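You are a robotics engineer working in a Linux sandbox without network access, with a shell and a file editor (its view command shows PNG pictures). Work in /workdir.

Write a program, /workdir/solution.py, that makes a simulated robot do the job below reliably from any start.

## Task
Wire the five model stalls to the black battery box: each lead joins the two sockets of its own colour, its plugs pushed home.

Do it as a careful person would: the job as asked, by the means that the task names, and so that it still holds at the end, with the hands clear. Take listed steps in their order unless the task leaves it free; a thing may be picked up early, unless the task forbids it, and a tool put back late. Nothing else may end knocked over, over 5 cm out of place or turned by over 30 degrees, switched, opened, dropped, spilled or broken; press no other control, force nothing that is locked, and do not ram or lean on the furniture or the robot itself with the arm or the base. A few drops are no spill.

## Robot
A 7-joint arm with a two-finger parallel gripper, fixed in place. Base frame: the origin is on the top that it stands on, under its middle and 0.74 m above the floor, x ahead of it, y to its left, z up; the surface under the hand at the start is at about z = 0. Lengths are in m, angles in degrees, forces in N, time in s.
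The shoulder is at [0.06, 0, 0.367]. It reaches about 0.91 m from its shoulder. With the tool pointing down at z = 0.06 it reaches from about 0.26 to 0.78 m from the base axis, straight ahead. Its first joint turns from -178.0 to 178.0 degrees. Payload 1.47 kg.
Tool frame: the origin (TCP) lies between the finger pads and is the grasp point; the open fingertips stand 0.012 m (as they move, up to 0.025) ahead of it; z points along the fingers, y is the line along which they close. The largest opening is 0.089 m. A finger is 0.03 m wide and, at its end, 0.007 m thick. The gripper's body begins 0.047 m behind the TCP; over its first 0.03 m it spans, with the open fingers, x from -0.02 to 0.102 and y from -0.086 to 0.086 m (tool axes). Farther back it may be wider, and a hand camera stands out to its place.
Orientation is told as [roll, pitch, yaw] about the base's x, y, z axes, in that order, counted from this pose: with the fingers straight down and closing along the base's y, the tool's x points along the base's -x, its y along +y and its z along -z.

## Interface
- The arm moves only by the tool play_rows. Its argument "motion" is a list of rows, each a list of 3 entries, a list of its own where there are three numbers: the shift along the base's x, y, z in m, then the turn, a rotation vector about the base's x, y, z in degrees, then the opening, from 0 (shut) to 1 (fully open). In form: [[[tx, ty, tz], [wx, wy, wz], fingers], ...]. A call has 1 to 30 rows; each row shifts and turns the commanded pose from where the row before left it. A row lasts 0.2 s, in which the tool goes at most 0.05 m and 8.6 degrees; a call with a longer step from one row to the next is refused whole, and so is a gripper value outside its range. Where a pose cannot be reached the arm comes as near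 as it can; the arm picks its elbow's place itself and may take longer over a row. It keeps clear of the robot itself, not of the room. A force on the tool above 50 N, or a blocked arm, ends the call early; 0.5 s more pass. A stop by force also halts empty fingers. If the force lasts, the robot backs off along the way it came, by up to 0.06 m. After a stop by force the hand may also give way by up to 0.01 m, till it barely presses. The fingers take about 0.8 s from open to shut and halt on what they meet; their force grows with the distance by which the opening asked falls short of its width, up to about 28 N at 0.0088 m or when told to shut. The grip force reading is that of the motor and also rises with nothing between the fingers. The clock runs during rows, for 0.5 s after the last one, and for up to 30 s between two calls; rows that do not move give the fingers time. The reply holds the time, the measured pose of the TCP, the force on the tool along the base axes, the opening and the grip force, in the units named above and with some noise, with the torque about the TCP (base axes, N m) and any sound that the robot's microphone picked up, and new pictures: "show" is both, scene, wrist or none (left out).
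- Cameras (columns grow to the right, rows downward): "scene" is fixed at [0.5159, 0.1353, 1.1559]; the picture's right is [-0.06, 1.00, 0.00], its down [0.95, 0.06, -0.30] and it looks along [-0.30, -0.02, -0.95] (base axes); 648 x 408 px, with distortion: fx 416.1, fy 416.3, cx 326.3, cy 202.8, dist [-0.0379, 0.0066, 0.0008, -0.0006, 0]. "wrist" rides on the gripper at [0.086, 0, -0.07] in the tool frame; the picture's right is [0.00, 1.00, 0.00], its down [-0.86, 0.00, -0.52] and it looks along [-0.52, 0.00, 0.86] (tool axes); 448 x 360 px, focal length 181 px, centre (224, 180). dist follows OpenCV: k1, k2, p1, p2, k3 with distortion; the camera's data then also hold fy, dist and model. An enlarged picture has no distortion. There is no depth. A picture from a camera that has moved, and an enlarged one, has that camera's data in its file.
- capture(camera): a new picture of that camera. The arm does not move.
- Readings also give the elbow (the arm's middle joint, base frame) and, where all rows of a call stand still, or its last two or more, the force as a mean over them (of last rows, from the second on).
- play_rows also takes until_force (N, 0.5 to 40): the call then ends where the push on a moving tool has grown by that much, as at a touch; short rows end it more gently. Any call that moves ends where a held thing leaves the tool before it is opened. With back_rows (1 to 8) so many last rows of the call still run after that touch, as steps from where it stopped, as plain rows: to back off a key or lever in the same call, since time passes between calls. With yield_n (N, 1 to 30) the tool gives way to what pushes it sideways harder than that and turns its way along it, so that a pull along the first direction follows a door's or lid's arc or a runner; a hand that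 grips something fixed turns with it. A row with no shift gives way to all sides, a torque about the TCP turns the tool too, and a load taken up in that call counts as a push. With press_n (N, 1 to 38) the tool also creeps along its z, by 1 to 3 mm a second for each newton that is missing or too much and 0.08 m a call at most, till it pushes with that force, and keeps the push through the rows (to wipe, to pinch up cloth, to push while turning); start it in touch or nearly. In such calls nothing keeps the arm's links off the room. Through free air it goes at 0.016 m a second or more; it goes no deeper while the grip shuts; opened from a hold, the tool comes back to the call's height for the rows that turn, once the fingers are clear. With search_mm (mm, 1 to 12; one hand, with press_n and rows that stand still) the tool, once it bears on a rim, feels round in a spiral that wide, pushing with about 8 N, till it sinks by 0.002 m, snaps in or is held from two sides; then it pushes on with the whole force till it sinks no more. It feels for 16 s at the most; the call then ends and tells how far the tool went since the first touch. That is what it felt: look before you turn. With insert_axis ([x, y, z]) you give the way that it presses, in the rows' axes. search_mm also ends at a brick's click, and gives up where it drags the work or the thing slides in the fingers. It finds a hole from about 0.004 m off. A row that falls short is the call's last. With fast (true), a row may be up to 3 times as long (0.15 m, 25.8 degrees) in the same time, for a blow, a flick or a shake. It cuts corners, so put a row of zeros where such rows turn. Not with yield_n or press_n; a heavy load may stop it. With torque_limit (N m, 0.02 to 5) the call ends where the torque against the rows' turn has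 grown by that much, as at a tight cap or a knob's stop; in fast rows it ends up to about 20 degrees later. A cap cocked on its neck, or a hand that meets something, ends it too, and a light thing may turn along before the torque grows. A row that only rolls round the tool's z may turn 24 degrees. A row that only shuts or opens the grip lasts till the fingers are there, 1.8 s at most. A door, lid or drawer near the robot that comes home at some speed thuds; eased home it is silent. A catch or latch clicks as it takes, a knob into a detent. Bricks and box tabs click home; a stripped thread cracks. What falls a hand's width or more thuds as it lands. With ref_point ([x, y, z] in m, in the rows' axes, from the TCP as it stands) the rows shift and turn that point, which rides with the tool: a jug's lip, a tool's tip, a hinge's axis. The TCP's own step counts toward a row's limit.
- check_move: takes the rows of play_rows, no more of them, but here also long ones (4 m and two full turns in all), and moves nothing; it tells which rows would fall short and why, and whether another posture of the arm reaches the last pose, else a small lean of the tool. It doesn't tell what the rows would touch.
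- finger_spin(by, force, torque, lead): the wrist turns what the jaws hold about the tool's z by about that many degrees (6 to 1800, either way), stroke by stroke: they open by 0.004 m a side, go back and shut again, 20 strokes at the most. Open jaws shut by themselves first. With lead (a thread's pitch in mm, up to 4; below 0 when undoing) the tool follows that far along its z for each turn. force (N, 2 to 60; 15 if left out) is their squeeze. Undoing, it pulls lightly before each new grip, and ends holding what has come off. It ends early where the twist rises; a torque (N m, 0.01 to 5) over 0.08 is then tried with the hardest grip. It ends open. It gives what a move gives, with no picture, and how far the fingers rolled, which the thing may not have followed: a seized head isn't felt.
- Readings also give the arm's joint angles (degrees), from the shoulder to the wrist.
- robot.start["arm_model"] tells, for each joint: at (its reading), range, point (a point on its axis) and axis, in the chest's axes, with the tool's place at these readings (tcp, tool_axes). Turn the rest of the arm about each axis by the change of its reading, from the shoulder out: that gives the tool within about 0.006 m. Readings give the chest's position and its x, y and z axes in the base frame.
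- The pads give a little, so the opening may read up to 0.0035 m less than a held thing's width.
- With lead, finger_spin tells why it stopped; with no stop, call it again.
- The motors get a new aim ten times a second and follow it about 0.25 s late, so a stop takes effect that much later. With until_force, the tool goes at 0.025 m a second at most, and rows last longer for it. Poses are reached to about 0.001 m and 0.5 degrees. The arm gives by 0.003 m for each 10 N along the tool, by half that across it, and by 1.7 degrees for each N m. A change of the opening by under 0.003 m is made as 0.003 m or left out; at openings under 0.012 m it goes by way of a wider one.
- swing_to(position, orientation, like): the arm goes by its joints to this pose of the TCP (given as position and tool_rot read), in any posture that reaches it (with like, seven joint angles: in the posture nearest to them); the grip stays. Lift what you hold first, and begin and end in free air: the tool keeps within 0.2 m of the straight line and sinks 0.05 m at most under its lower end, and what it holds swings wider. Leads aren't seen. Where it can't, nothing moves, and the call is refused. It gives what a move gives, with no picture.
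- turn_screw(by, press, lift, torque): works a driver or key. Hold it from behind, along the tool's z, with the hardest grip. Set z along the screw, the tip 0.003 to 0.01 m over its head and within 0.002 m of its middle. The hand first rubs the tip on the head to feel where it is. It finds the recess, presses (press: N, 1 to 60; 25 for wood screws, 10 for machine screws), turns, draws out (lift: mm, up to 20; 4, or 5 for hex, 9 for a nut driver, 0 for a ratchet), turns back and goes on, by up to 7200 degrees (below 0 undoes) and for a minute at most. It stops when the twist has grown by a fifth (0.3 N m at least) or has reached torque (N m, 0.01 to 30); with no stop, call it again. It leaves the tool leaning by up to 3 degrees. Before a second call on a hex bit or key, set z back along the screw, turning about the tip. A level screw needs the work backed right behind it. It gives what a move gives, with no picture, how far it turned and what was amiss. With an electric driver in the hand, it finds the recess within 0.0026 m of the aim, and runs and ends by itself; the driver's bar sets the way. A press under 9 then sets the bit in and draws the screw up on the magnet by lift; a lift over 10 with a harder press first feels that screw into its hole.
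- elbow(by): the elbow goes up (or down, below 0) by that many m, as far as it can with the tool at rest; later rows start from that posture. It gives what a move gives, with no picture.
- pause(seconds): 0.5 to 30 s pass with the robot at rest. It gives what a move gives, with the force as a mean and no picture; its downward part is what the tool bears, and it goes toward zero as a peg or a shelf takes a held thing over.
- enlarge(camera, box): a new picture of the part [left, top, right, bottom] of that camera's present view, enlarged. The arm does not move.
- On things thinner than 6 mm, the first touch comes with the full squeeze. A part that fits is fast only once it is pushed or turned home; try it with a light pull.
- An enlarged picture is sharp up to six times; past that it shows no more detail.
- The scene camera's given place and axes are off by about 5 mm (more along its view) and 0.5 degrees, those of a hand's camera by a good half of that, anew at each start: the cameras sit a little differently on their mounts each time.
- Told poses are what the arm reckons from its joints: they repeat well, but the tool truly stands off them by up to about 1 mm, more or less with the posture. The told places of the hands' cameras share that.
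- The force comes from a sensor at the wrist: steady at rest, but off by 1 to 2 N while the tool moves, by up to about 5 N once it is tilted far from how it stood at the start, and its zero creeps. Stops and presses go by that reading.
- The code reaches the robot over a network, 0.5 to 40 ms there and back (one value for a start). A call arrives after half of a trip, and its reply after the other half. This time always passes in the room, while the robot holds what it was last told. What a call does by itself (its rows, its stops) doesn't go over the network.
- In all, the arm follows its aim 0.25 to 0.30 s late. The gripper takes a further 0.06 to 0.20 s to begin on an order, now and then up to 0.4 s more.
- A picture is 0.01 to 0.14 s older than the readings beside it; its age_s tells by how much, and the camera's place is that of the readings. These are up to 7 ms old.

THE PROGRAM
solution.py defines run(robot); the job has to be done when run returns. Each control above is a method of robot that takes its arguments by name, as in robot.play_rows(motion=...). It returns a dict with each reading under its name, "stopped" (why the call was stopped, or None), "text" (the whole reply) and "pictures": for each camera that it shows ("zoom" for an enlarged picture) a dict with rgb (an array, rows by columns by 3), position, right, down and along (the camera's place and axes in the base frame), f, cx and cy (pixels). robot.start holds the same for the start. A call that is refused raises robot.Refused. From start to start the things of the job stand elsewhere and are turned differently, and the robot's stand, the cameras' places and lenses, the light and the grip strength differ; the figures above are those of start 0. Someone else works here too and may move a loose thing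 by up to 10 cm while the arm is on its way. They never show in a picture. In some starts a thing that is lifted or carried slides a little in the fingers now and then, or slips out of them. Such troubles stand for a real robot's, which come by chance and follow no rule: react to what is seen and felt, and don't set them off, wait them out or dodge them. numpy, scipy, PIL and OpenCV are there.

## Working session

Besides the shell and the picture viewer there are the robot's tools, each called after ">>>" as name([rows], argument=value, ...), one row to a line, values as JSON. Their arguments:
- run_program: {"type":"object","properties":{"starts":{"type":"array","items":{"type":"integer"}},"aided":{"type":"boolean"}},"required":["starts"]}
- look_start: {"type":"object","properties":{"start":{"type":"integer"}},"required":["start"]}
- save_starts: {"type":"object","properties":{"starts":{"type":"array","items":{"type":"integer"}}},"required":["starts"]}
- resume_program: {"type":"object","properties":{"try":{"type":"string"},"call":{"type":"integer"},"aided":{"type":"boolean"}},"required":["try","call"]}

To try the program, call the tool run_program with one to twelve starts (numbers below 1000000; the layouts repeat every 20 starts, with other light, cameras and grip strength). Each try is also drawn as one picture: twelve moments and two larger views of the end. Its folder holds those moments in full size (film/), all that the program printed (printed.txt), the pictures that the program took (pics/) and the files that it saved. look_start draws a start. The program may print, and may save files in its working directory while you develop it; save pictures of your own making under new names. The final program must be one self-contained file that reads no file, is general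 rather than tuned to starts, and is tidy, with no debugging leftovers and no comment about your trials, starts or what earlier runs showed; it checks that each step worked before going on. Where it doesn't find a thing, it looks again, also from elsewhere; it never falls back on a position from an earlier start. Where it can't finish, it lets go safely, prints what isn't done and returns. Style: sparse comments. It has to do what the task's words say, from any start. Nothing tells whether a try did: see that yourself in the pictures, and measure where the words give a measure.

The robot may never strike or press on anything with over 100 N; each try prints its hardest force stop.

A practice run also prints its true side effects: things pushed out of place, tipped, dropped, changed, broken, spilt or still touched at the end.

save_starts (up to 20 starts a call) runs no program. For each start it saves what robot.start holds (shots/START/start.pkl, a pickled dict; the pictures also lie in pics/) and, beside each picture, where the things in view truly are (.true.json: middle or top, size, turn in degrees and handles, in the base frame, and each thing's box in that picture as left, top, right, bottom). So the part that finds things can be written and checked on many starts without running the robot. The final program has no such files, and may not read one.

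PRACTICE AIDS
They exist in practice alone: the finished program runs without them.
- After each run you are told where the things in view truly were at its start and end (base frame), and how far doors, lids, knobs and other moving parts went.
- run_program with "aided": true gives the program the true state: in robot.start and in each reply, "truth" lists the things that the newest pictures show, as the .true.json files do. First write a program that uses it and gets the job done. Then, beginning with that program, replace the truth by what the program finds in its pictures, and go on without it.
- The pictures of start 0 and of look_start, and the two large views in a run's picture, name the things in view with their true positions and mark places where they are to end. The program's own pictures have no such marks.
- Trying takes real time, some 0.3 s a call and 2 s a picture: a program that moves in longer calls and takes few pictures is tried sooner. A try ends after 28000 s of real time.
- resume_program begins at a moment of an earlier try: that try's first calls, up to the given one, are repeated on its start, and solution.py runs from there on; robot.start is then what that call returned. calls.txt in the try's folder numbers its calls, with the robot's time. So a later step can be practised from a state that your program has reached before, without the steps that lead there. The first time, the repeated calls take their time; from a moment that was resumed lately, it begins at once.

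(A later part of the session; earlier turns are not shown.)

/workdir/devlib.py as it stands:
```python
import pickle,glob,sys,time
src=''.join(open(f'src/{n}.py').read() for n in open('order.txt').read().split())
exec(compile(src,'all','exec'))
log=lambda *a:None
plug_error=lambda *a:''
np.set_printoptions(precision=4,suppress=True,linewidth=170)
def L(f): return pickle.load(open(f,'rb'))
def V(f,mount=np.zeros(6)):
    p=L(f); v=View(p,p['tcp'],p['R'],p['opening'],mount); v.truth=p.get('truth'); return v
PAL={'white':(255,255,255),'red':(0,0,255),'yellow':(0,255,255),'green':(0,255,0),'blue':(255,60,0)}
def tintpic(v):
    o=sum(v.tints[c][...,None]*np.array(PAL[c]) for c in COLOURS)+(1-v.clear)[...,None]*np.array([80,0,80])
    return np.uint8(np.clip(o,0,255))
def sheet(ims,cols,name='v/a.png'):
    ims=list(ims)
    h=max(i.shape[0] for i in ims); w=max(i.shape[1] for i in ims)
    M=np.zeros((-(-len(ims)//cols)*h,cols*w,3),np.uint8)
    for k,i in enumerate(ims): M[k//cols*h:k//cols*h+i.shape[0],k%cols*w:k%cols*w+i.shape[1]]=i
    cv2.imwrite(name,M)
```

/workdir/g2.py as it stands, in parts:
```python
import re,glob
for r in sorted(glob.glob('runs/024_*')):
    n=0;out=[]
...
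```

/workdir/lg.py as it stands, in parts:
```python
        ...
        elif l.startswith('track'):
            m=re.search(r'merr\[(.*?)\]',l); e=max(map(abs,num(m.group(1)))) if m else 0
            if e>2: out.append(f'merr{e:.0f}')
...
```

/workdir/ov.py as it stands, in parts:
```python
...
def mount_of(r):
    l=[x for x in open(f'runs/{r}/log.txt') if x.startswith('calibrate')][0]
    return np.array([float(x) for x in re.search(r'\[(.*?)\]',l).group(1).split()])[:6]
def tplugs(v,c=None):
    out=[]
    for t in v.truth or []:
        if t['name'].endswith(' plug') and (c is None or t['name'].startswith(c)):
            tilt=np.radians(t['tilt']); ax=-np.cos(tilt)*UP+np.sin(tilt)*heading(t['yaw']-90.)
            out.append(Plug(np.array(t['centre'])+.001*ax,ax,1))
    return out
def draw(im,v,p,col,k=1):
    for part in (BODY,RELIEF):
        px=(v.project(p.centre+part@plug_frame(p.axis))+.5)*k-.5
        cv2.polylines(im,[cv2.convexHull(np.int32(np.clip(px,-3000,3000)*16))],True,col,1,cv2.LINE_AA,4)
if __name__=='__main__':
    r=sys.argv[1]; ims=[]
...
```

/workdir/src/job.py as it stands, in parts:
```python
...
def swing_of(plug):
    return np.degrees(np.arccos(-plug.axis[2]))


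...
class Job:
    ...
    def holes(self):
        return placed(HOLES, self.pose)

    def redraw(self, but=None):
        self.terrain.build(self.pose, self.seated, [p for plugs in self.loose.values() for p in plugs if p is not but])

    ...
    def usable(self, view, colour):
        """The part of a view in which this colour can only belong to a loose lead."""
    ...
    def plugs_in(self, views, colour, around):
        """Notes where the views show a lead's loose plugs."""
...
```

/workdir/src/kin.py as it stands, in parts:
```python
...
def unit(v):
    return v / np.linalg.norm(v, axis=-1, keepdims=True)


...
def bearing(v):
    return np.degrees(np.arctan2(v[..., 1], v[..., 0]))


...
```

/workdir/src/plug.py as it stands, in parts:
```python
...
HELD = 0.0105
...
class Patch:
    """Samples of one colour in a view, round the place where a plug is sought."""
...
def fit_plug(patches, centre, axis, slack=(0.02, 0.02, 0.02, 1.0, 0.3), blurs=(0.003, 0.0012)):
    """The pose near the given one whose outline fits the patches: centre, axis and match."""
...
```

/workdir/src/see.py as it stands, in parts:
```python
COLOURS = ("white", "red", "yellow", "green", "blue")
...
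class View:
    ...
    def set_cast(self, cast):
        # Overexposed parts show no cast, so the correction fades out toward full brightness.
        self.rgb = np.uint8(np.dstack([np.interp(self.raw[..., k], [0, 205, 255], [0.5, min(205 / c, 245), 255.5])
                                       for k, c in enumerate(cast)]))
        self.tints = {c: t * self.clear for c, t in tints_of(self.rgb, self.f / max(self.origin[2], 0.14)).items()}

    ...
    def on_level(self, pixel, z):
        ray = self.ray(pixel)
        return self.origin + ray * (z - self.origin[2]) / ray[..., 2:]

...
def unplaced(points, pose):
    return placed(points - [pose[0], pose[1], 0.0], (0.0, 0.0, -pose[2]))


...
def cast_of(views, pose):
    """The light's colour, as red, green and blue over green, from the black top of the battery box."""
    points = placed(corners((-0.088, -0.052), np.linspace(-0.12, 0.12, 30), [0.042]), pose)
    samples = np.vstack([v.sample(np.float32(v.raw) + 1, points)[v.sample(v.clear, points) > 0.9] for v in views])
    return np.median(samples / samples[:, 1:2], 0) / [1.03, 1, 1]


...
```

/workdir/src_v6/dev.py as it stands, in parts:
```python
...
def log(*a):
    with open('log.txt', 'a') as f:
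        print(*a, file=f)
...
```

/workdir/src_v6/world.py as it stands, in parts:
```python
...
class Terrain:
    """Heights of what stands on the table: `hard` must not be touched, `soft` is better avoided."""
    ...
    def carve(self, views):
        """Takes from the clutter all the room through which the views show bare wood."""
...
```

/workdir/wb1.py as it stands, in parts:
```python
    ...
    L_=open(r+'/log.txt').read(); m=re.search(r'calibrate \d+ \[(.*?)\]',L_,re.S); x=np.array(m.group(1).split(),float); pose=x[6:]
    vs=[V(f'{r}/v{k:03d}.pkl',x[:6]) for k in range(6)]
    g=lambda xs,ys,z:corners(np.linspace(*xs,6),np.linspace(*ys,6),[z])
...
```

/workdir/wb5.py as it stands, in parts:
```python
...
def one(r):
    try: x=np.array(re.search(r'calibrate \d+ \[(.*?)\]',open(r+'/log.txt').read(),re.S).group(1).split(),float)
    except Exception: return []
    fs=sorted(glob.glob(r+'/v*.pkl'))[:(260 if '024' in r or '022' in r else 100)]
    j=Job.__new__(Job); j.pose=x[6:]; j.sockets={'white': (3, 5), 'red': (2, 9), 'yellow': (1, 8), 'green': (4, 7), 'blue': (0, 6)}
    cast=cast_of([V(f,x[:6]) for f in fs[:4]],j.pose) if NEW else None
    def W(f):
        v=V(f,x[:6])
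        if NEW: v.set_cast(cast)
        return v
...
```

```bash
cd /workdir && cat > wb6.py <<'E'
exec(open('ov.py').read().split("\nif __"+"name__")[0])
def one(r):
    txt=open(r+'/log.txt').read(); x=np.array(re.search(r'calibrate \d+ \[(.*?)\]',txt,re.S).group(1).split(),float)
    j=Job.__new__(Job); j.pose=x[6:]; j.sockets={'white': (3, 5), 'red': (2, 9), 'yellow': (1, 8), 'green': (4, 7), 'blue': (0, 6)}; j.seated=set()
    cast=cast_of([V(f'{r}/v{k:03d}.pkl',x[:6]) for k in range(4)],j.pose); out=[]; pics=[]
    for l in txt.splitlines():
        if l.startswith('====='): c=l.split()[1]
        if l.startswith('  # pic'): pics.append(int(l.split()[2]))
        if l.startswith('PLAN'): at=np.array(re.search(r'\[(.*?)\]',l).group(1).split(),float)
        if l.startswith('SIGHT'):
            vs=[V(f'{r}/v{k:03d}.pkl',x[:6]) for k in pics[-2:]]
            for v in vs: v.set_cast(cast)
            T=tplugs(vs[0],c)
            if not T: continue
            t=min(T,key=lambda t:np.linalg.norm(t.centre-at))
            if np.linalg.norm(t.centre-at)>.012: continue
            ax=unit(t.axis*[1,1,0])
            p=fit_plug([Patch(v,v.tints[c],j.usable(v,c),at) for v in vs],at,ax,blurs=(0.006,0.003,0.0012))
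            old=np.array(re.search(r'err\[(.*?)\]',l).group(1).split(),float); w=l.split()
            out.append((c,r[5:],pics[-1],np.linalg.norm((p.centre-t.centre)[:2])*1000,np.degrees(np.arcsin(p.axis[2])-np.arcsin(t.axis[2])),p.match,np.linalg.norm(old[:2]),float(w[w.index('slope')+1])-np.degrees(np.arcsin(t.axis[2]))))
    return out
if __name__=='__main__':
    from multiprocessing import Pool
    R=sum(Pool(2).map(one,sorted(glob.glob('runs/024_*')+glob.glob('runs/022_*')),1),[])
    for c in COLOURS:
        a=np.abs([x[3:] for x in R if x[0]==c]); print(c,len(a),'xy',np.percentile(a[:,0],[50,90,100]).round(1),'old',np.percentile(a[:,3],[50,90,100]).round(1),'slope',np.percentile(a[:,1],[50,90,100]).round(),'old',np.percentile(a[:,4],[50,90,100]).round(),'match',a[:,2].min().round(2))
    for x in R:
        if abs(x[4])>9 or x[3]>2.5: print(x[:3],np.round(x[3:],1))
E
OMP_NUM_THREADS=1 python3 wb6.py
```

```text
white 23 xy [1.1 4.8 9.1] old [1.2 2.2 2.7] slope [ 2. 14. 60.] old [ 2. 24. 87.] match 0.73
red 22 xy [6.1 7.8 8.2] old [1.  1.8 2.3] slope [13. 17. 19.] old [2. 3. 4.] match 0.79
yellow 24 xy [1.2 6.  6.8] old [1.3 2.5 3.3] slope [ 3.  9. 13.] old [ 4. 14. 20.] match 0.73
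green 24 xy [1.3 7.4 7.5] old [1.1 1.5 2.1] slope [ 2. 22. 31.] old [ 1. 44. 64.] match 0.75
blue 18 xy [ 1.8 11.3 22.4] old [1.3 2.7 3.9] slope [ 3. 13. 14.] old [2. 5. 6.] match 0.66
('red', '022_start0', 83) [  7.1 -15.1   0.8   1.    3. ]
('green', '022_start0', 119) [  7.  -11.4   0.8   0.4   1. ]
('blue', '022_start0', 143) [  6.7 -14.5   0.8   0.    2. ]
('yellow', '022_start12', 30) [  6.8 -10.4   0.8   0.6   2. ]
('white', '022_start12', 54) [ 4.8 -2.   0.9  1.1  2. ]
('white', '022_start12', 64) [ 0.9 21.   0.9  1.2 56. ]
('white', '022_start12', 80) [ 9.1 59.9  0.7  2.2 87. ]
('red', '022_start12', 97) [  6.8 -13.8   0.8   0.6   3. ]
('red', '022_start12', 116) [  6.3 -18.6   0.8   0.8   4. ]
('red', '022_start12', 122) [  6.  -17.3   0.8   0.2   3. ]
('green', '022_start12', 139) [  7.5 -10.    0.8   0.4   1. ]
('white', '022_start4', 24) [ 4.5 -1.4  0.9  2.6  2. ]
('red', '022_start4', 83) [  6.2 -13.    0.8   1.1   1. ]
('red', '022_start7', 87) [  6.9 -15.2   0.8   0.8   2. ]
('green', '022_start7', 132) [ 7.4 30.9  0.8  2.1 53. ]
('green', '022_start7', 152) [ 7.3 29.   0.8  1.2 52. ]
('green', '022_start7', 165) [  7.3 -12.    0.8   0.3   1. ]
('blue', '022_start7', 191) [ 6.5 -8.3  0.8  0.3  1. ]
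('yellow', '024_start1', 41) [ 5.8  2.1  0.8  2.7 20. ]
('yellow', '024_start1', 47) [ 6.   3.3  0.8  2.5 19. ]
('red', '024_start1', 87) [  7.4 -13.8   0.8   0.7   1. ]
('green', '024_start1', 119) [ 0.6 12.   0.7  1.3 23. ]
('red', '024_start11', 75) [  7.5 -17.1   0.8   1.2   1. ]
('blue', '024_start11', 136) [22.4 -3.7  0.7  3.6  5. ]
('blue', '024_start11', 144) [21.6 -5.4  0.7  3.9  5. ]
('blue', '024_start11', 154) [  7.  -12.1   0.8   1.3   3. ]
('yellow', '024_start13', 68) [  6.3 -11.    0.8   1.9   3. ]
('yellow', '024_start13', 74) [  5.1 -12.7   0.8   2.1   4. ]
('green', '024_start13', 101) [ 6.  26.7  0.8  1.1 24. ]
('green', '024_start13', 111) [ 7.5 -9.3  0.8  0.4  1. ]
('red', '024_start13', 193) [  7.9 -14.2   0.8   0.2   1. ]
('white', '024_start15', 68) [ 5.5 16.   0.9  1.4 18. ]
('red', '024_start15', 96) [  8.2 -13.6   0.8   0.5   2. ]
('red', '024_start4', 81) [  6.7 -16.2   0.8   1.8   0. ]
('red', '024_start7', 77) [  8.1 -16.2   0.8   0.6   0. ]
('green', '024_start7', 114) [ 4.9  2.7  0.8  1.5 -1. ]
('blue', '024_start7', 149) [  6.7 -13.5   0.8   0.7   1. ]
```

```bash
cd /workdir; python3 - <<'E'
import re,glob,numpy as np
good=[];bad=[];costs=[]
for r in glob.glob('runs/024_*'):
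    for l in open(r+'/log.txt'):
        w=l.split()
        if l.startswith('  HELD') and w[2]=='prior' and 'tiperr' in w:
            (good if float(w[w.index('tiperr')+1])<4 else bad).append((float(w[3]),float(w[4])))
        if l.startswith('PLAN'): costs.append(float(w[-1]))
print('good',sorted(good)[:14],len(good)); print('bad',sorted(bad)); print(sorted(costs)[-20:])
E
cat > st.py <<'E'
exec(open('ov.py').read().split("\nif __"+"name__")[0])
model_error=lambda *a:''
def state(run,block):
    """Job as it stood after the first stereo look of a block of the log."""
    r='runs/'+run; txt=open(r+'/log.txt').read(); x=np.array(re.search(r'calibrate \d+ \[(.*?)\]',txt,re.S).group(1).split(),float)
    n=int(run.split('start')[1]); st=L(f'shots/{n%20}/start.pkl')
    class R: start=st
    j=Job(R); j.mount=x[:6]; j.pose=x[6:]; j.sockets={'white': (3, 5), 'red': (2, 9), 'yellow': (1, 8), 'green': (4, 7), 'blue': (0, 6)}
    vs=[V(f'{r}/v{k:03d}.pkl',x[:6]) for k in range(4)]; j.cast=cast_of(vs,j.pose)
    def W(k):
        v=V(f'{r}/v{k:03d}.pkl',x[:6]); v.set_cast(j.cast); return v
    j.terrain=Terrain([W(k) for k in range(4)],j.pose)
    B=txt.split('====='); pics=lambda b:[int(m) for m in re.findall(r'# pic (\d+)',b)]
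    j.terrain.carve([W(k) for k in pics(B[0])[6:]])
    for b in B[1:block+2]:
        vs=[W(k) for k in pics(b)[:2]]; j.terrain.carve(vs)
    c=b.split()[0]; left=list(map(int,re.findall(r'\d+',b.split(']')[0])))
    H=j.holes(); j.seated={i for i in range(10) if any(np.linalg.norm(p.centre[:2]-H[i,:2])<.005 for v in vs for p in tplugs(v))}|(set(j.sockets[c])-set(left))
    j.redraw(); j.plugs_in(vs,c,np.mean([v.on_level(np.array([224.,180.]),.02) for v in vs],0)); j.redraw()
    return j,vs,c
CASES=[('024_start4',9),('024_start15',10),('024_start13',14),('024_start1',2),('024_start1',12),('024_start11',10),('024_start7',7),('024_start15',4)]
if __name__=='__main__':
    ims=[]; S=[]
    for run,b in CASES:
        j,vs,c=state(run,b); p=j.loose[c][0]; print(run,c,[(unplaced(p.centre,j.pose).round(3),round(bearing(p.axis)),round(swing_of(p))) for p in j.loose[c]],len(j.terrain.boards))
        im=vs[0].rgb[...,::-1].copy(); draw(im,vs[0],p,(255,0,255)); ims.append(im)
        t=j.terrain; i,k=np.int32((p.centre[:2]-t.LOW)/t.CELL); h=np.pad(t.hard,100)[i+10:i+190,k-12:k+212]
        ims.append(cv2.resize(cv2.applyColorMap(np.uint8(np.clip(h/.12,0,1)*255),cv2.COLORMAP_JET),None,fx=2,fy=2,interpolation=0))
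    sheet(ims,4)
E
OMP_NUM_THREADS=1 python3 st.py
```

```text
good [(0.24, 0.3), (0.24, 0.31), (0.24, 0.33), (0.26, 0.34), (0.29, 0.33), (0.31, 0.33), (0.32, 0.35), (0.32, 0.36), (0.32, 0.43), (0.33, 0.35), (0.33, 0.35), (0.33, 0.35), (0.33, 0.37), (0.34, 0.35)] 32
bad [(0.1, 0.25), (0.12, 0.28), (0.14, 0.23), (0.14, 0.42), (0.14, 0.43), (0.16, 0.41), (0.17, 0.27), (0.18, 0.23), (0.23, 0.29), (0.25, 0.29), (0.27, 0.28)]
[8.3, 8.4, 8.4, 8.6, 8.8, 8.8, 8.8, 8.9, 9.0, 9.2, 9.3, 9.3, 9.7, 9.8, 10.2, 11.1, 11.5, 12.2, 18.8, 21.2]
024_start4 blue [(array([ 0.055, -0.374,  0.009]), -46, 76)] 2
024_start15 blue [(array([ 0.031, -0.375,  0.013]), -37, 83)] 2
024_start13 blue [(array([ 0.017, -0.384,  0.01 ]), -50, 75)] 2
024_start1 yellow [(array([ 0.085, -0.204,  0.02 ]), 167, 90)] 2
024_start1 yellow [(array([ 0.082, -0.201,  0.01 ]), -176, 90)] 2
024_start11 blue [(array([ 0.073, -0.234,  0.023]), -6, 74), (array([ 0.053, -0.218,  0.02 ]), -44, 90)] 2
024_start7 green [(array([0.001, 0.242, 0.026]), 164, 94), (array([-0.075,  0.112,  0.076]), 79, 73)] 2
024_start15 white [(array([-0.032,  0.338,  0.035]), 27, 84)] 2
```

View /workdir/v/a.png

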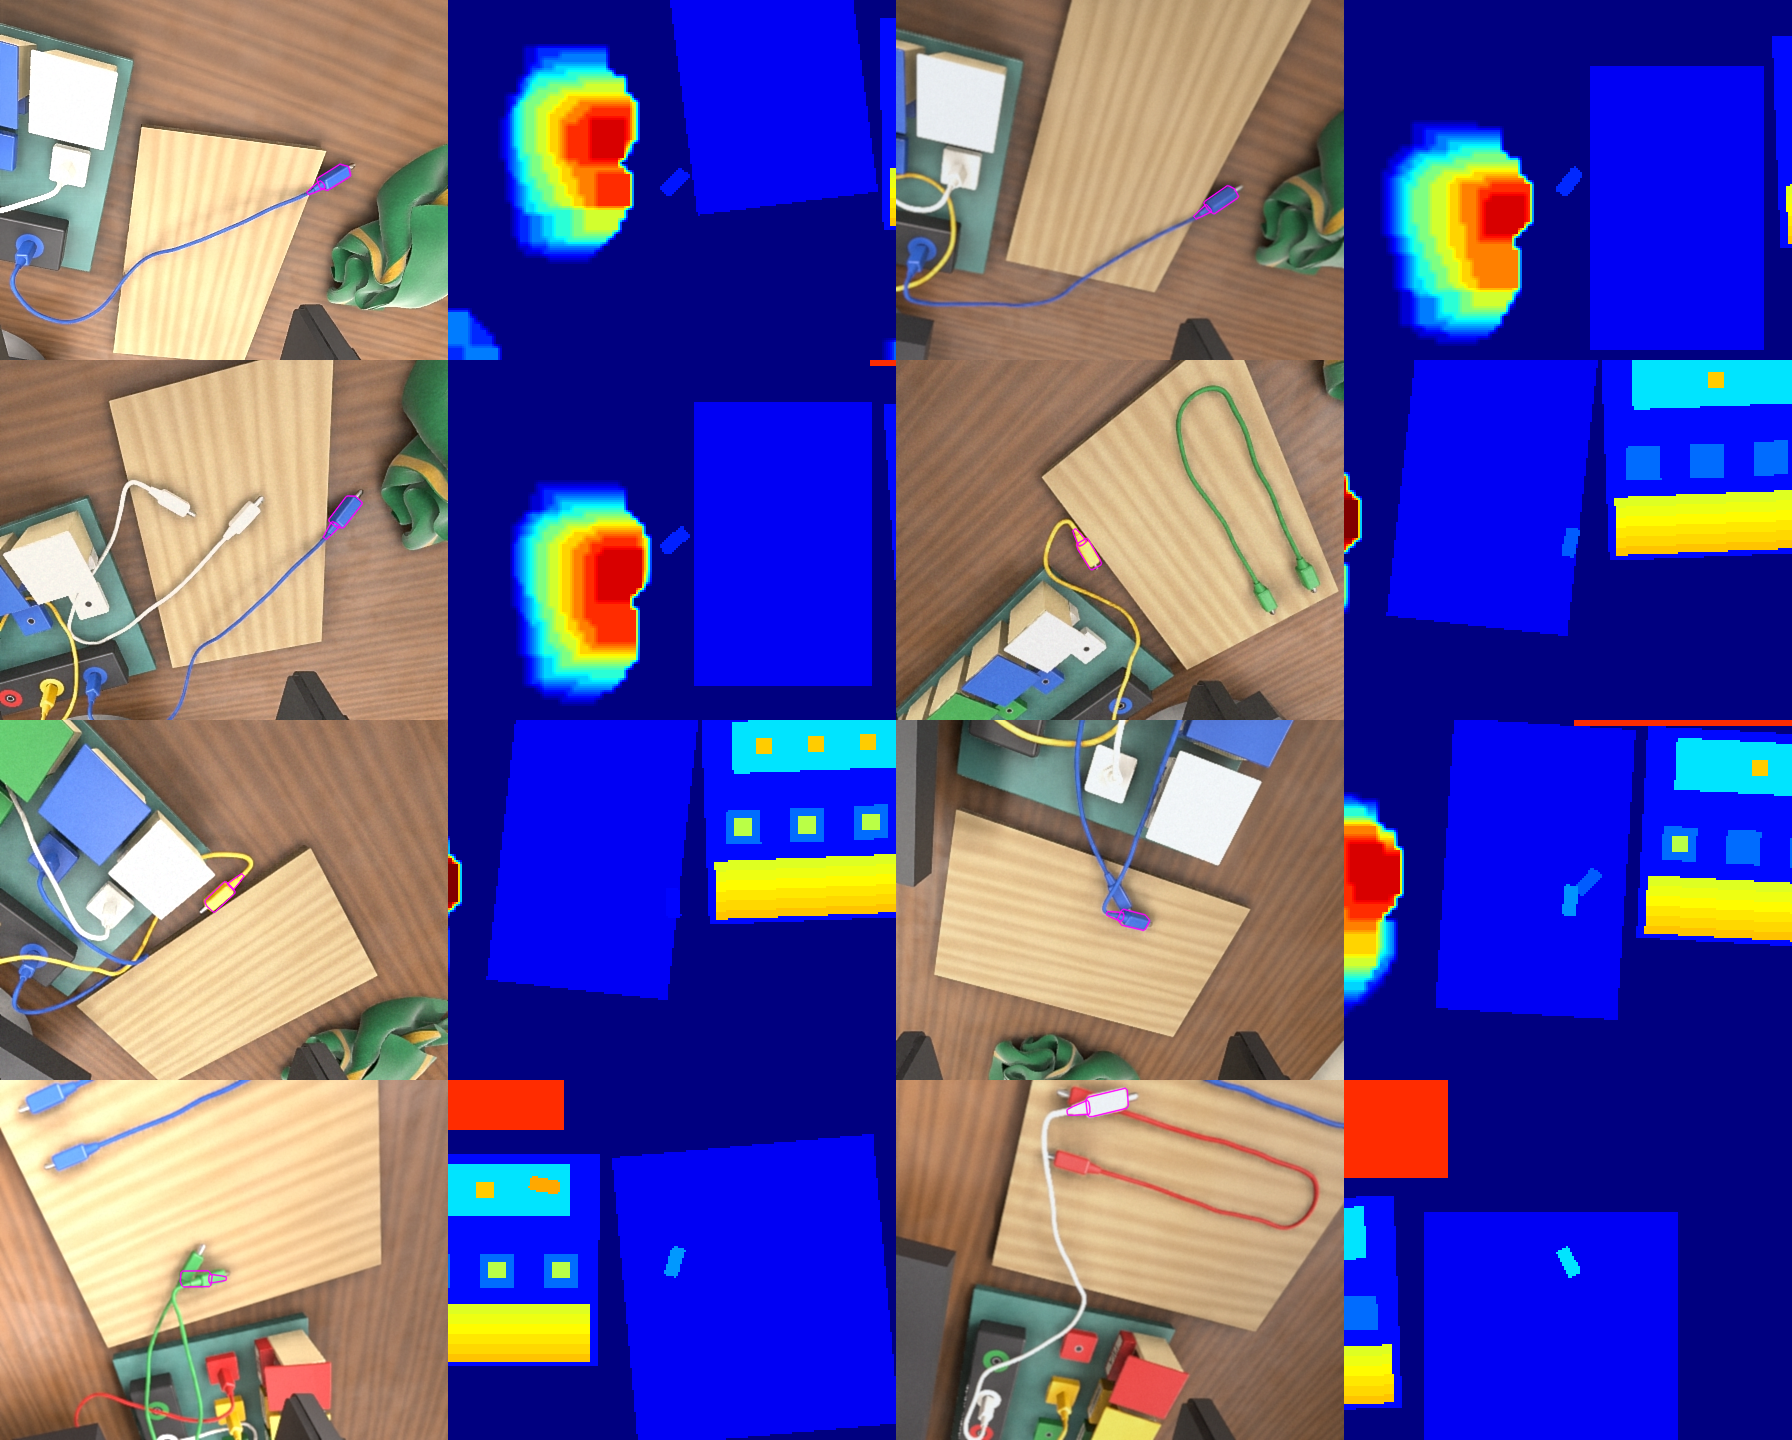

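```bash
cd /workdir && ls && wc -l src/*.py
```

```text
base.py
build.py
ch1.py
ch2.py
ch3.py
cu.py
dab.py
devlib.py
e1.py
e2.py
e3.py
ed.py
exp1.py
exp10.py
exp11.py
exp12.py
exp13.py
exp2.py
exp3.py
exp4.py
exp5.py
exp6.py
exp7.py
exp8.py
exp9.py
fin.py
g1.py
g2.py
g3.py
g4.py
geo.py
hd.py
ins.py
ins2.py
lg.py
mont.py
order.txt
ov.py
pics
piv.py
rep.py
runs
s2.py
s3.py
sh.py
shots
sim
solution.py
src
src_v1
src_v2
src_v3
src_v4
src_v5
src_v6
st.py
start0
t1.py
t10.py
t11.py
t12.py
t13.py
t14.py
t15.py
t16.py
t17.py
t18.py
t19.py
t2.py
t20.py
t21.py
t22.py
t23.py
t24.py
t25.py
t26.py
t3.py
t4.py
t5.py
t6.py
t7.py
t8.py
t9.py
t_col.py
t_kin.py
topview.py
tr.py
v
wb1.py
wb2.py
wb3.py
wb4.py
wb5.py
wb6.py
  101 src/arm.py
   75 src/dev.py
  789 src/job.py
  123 src/kin.py
  199 src/plug.py
   81 src/push.py
  221 src/see.py
  132 src/world.py
 1721 total
```

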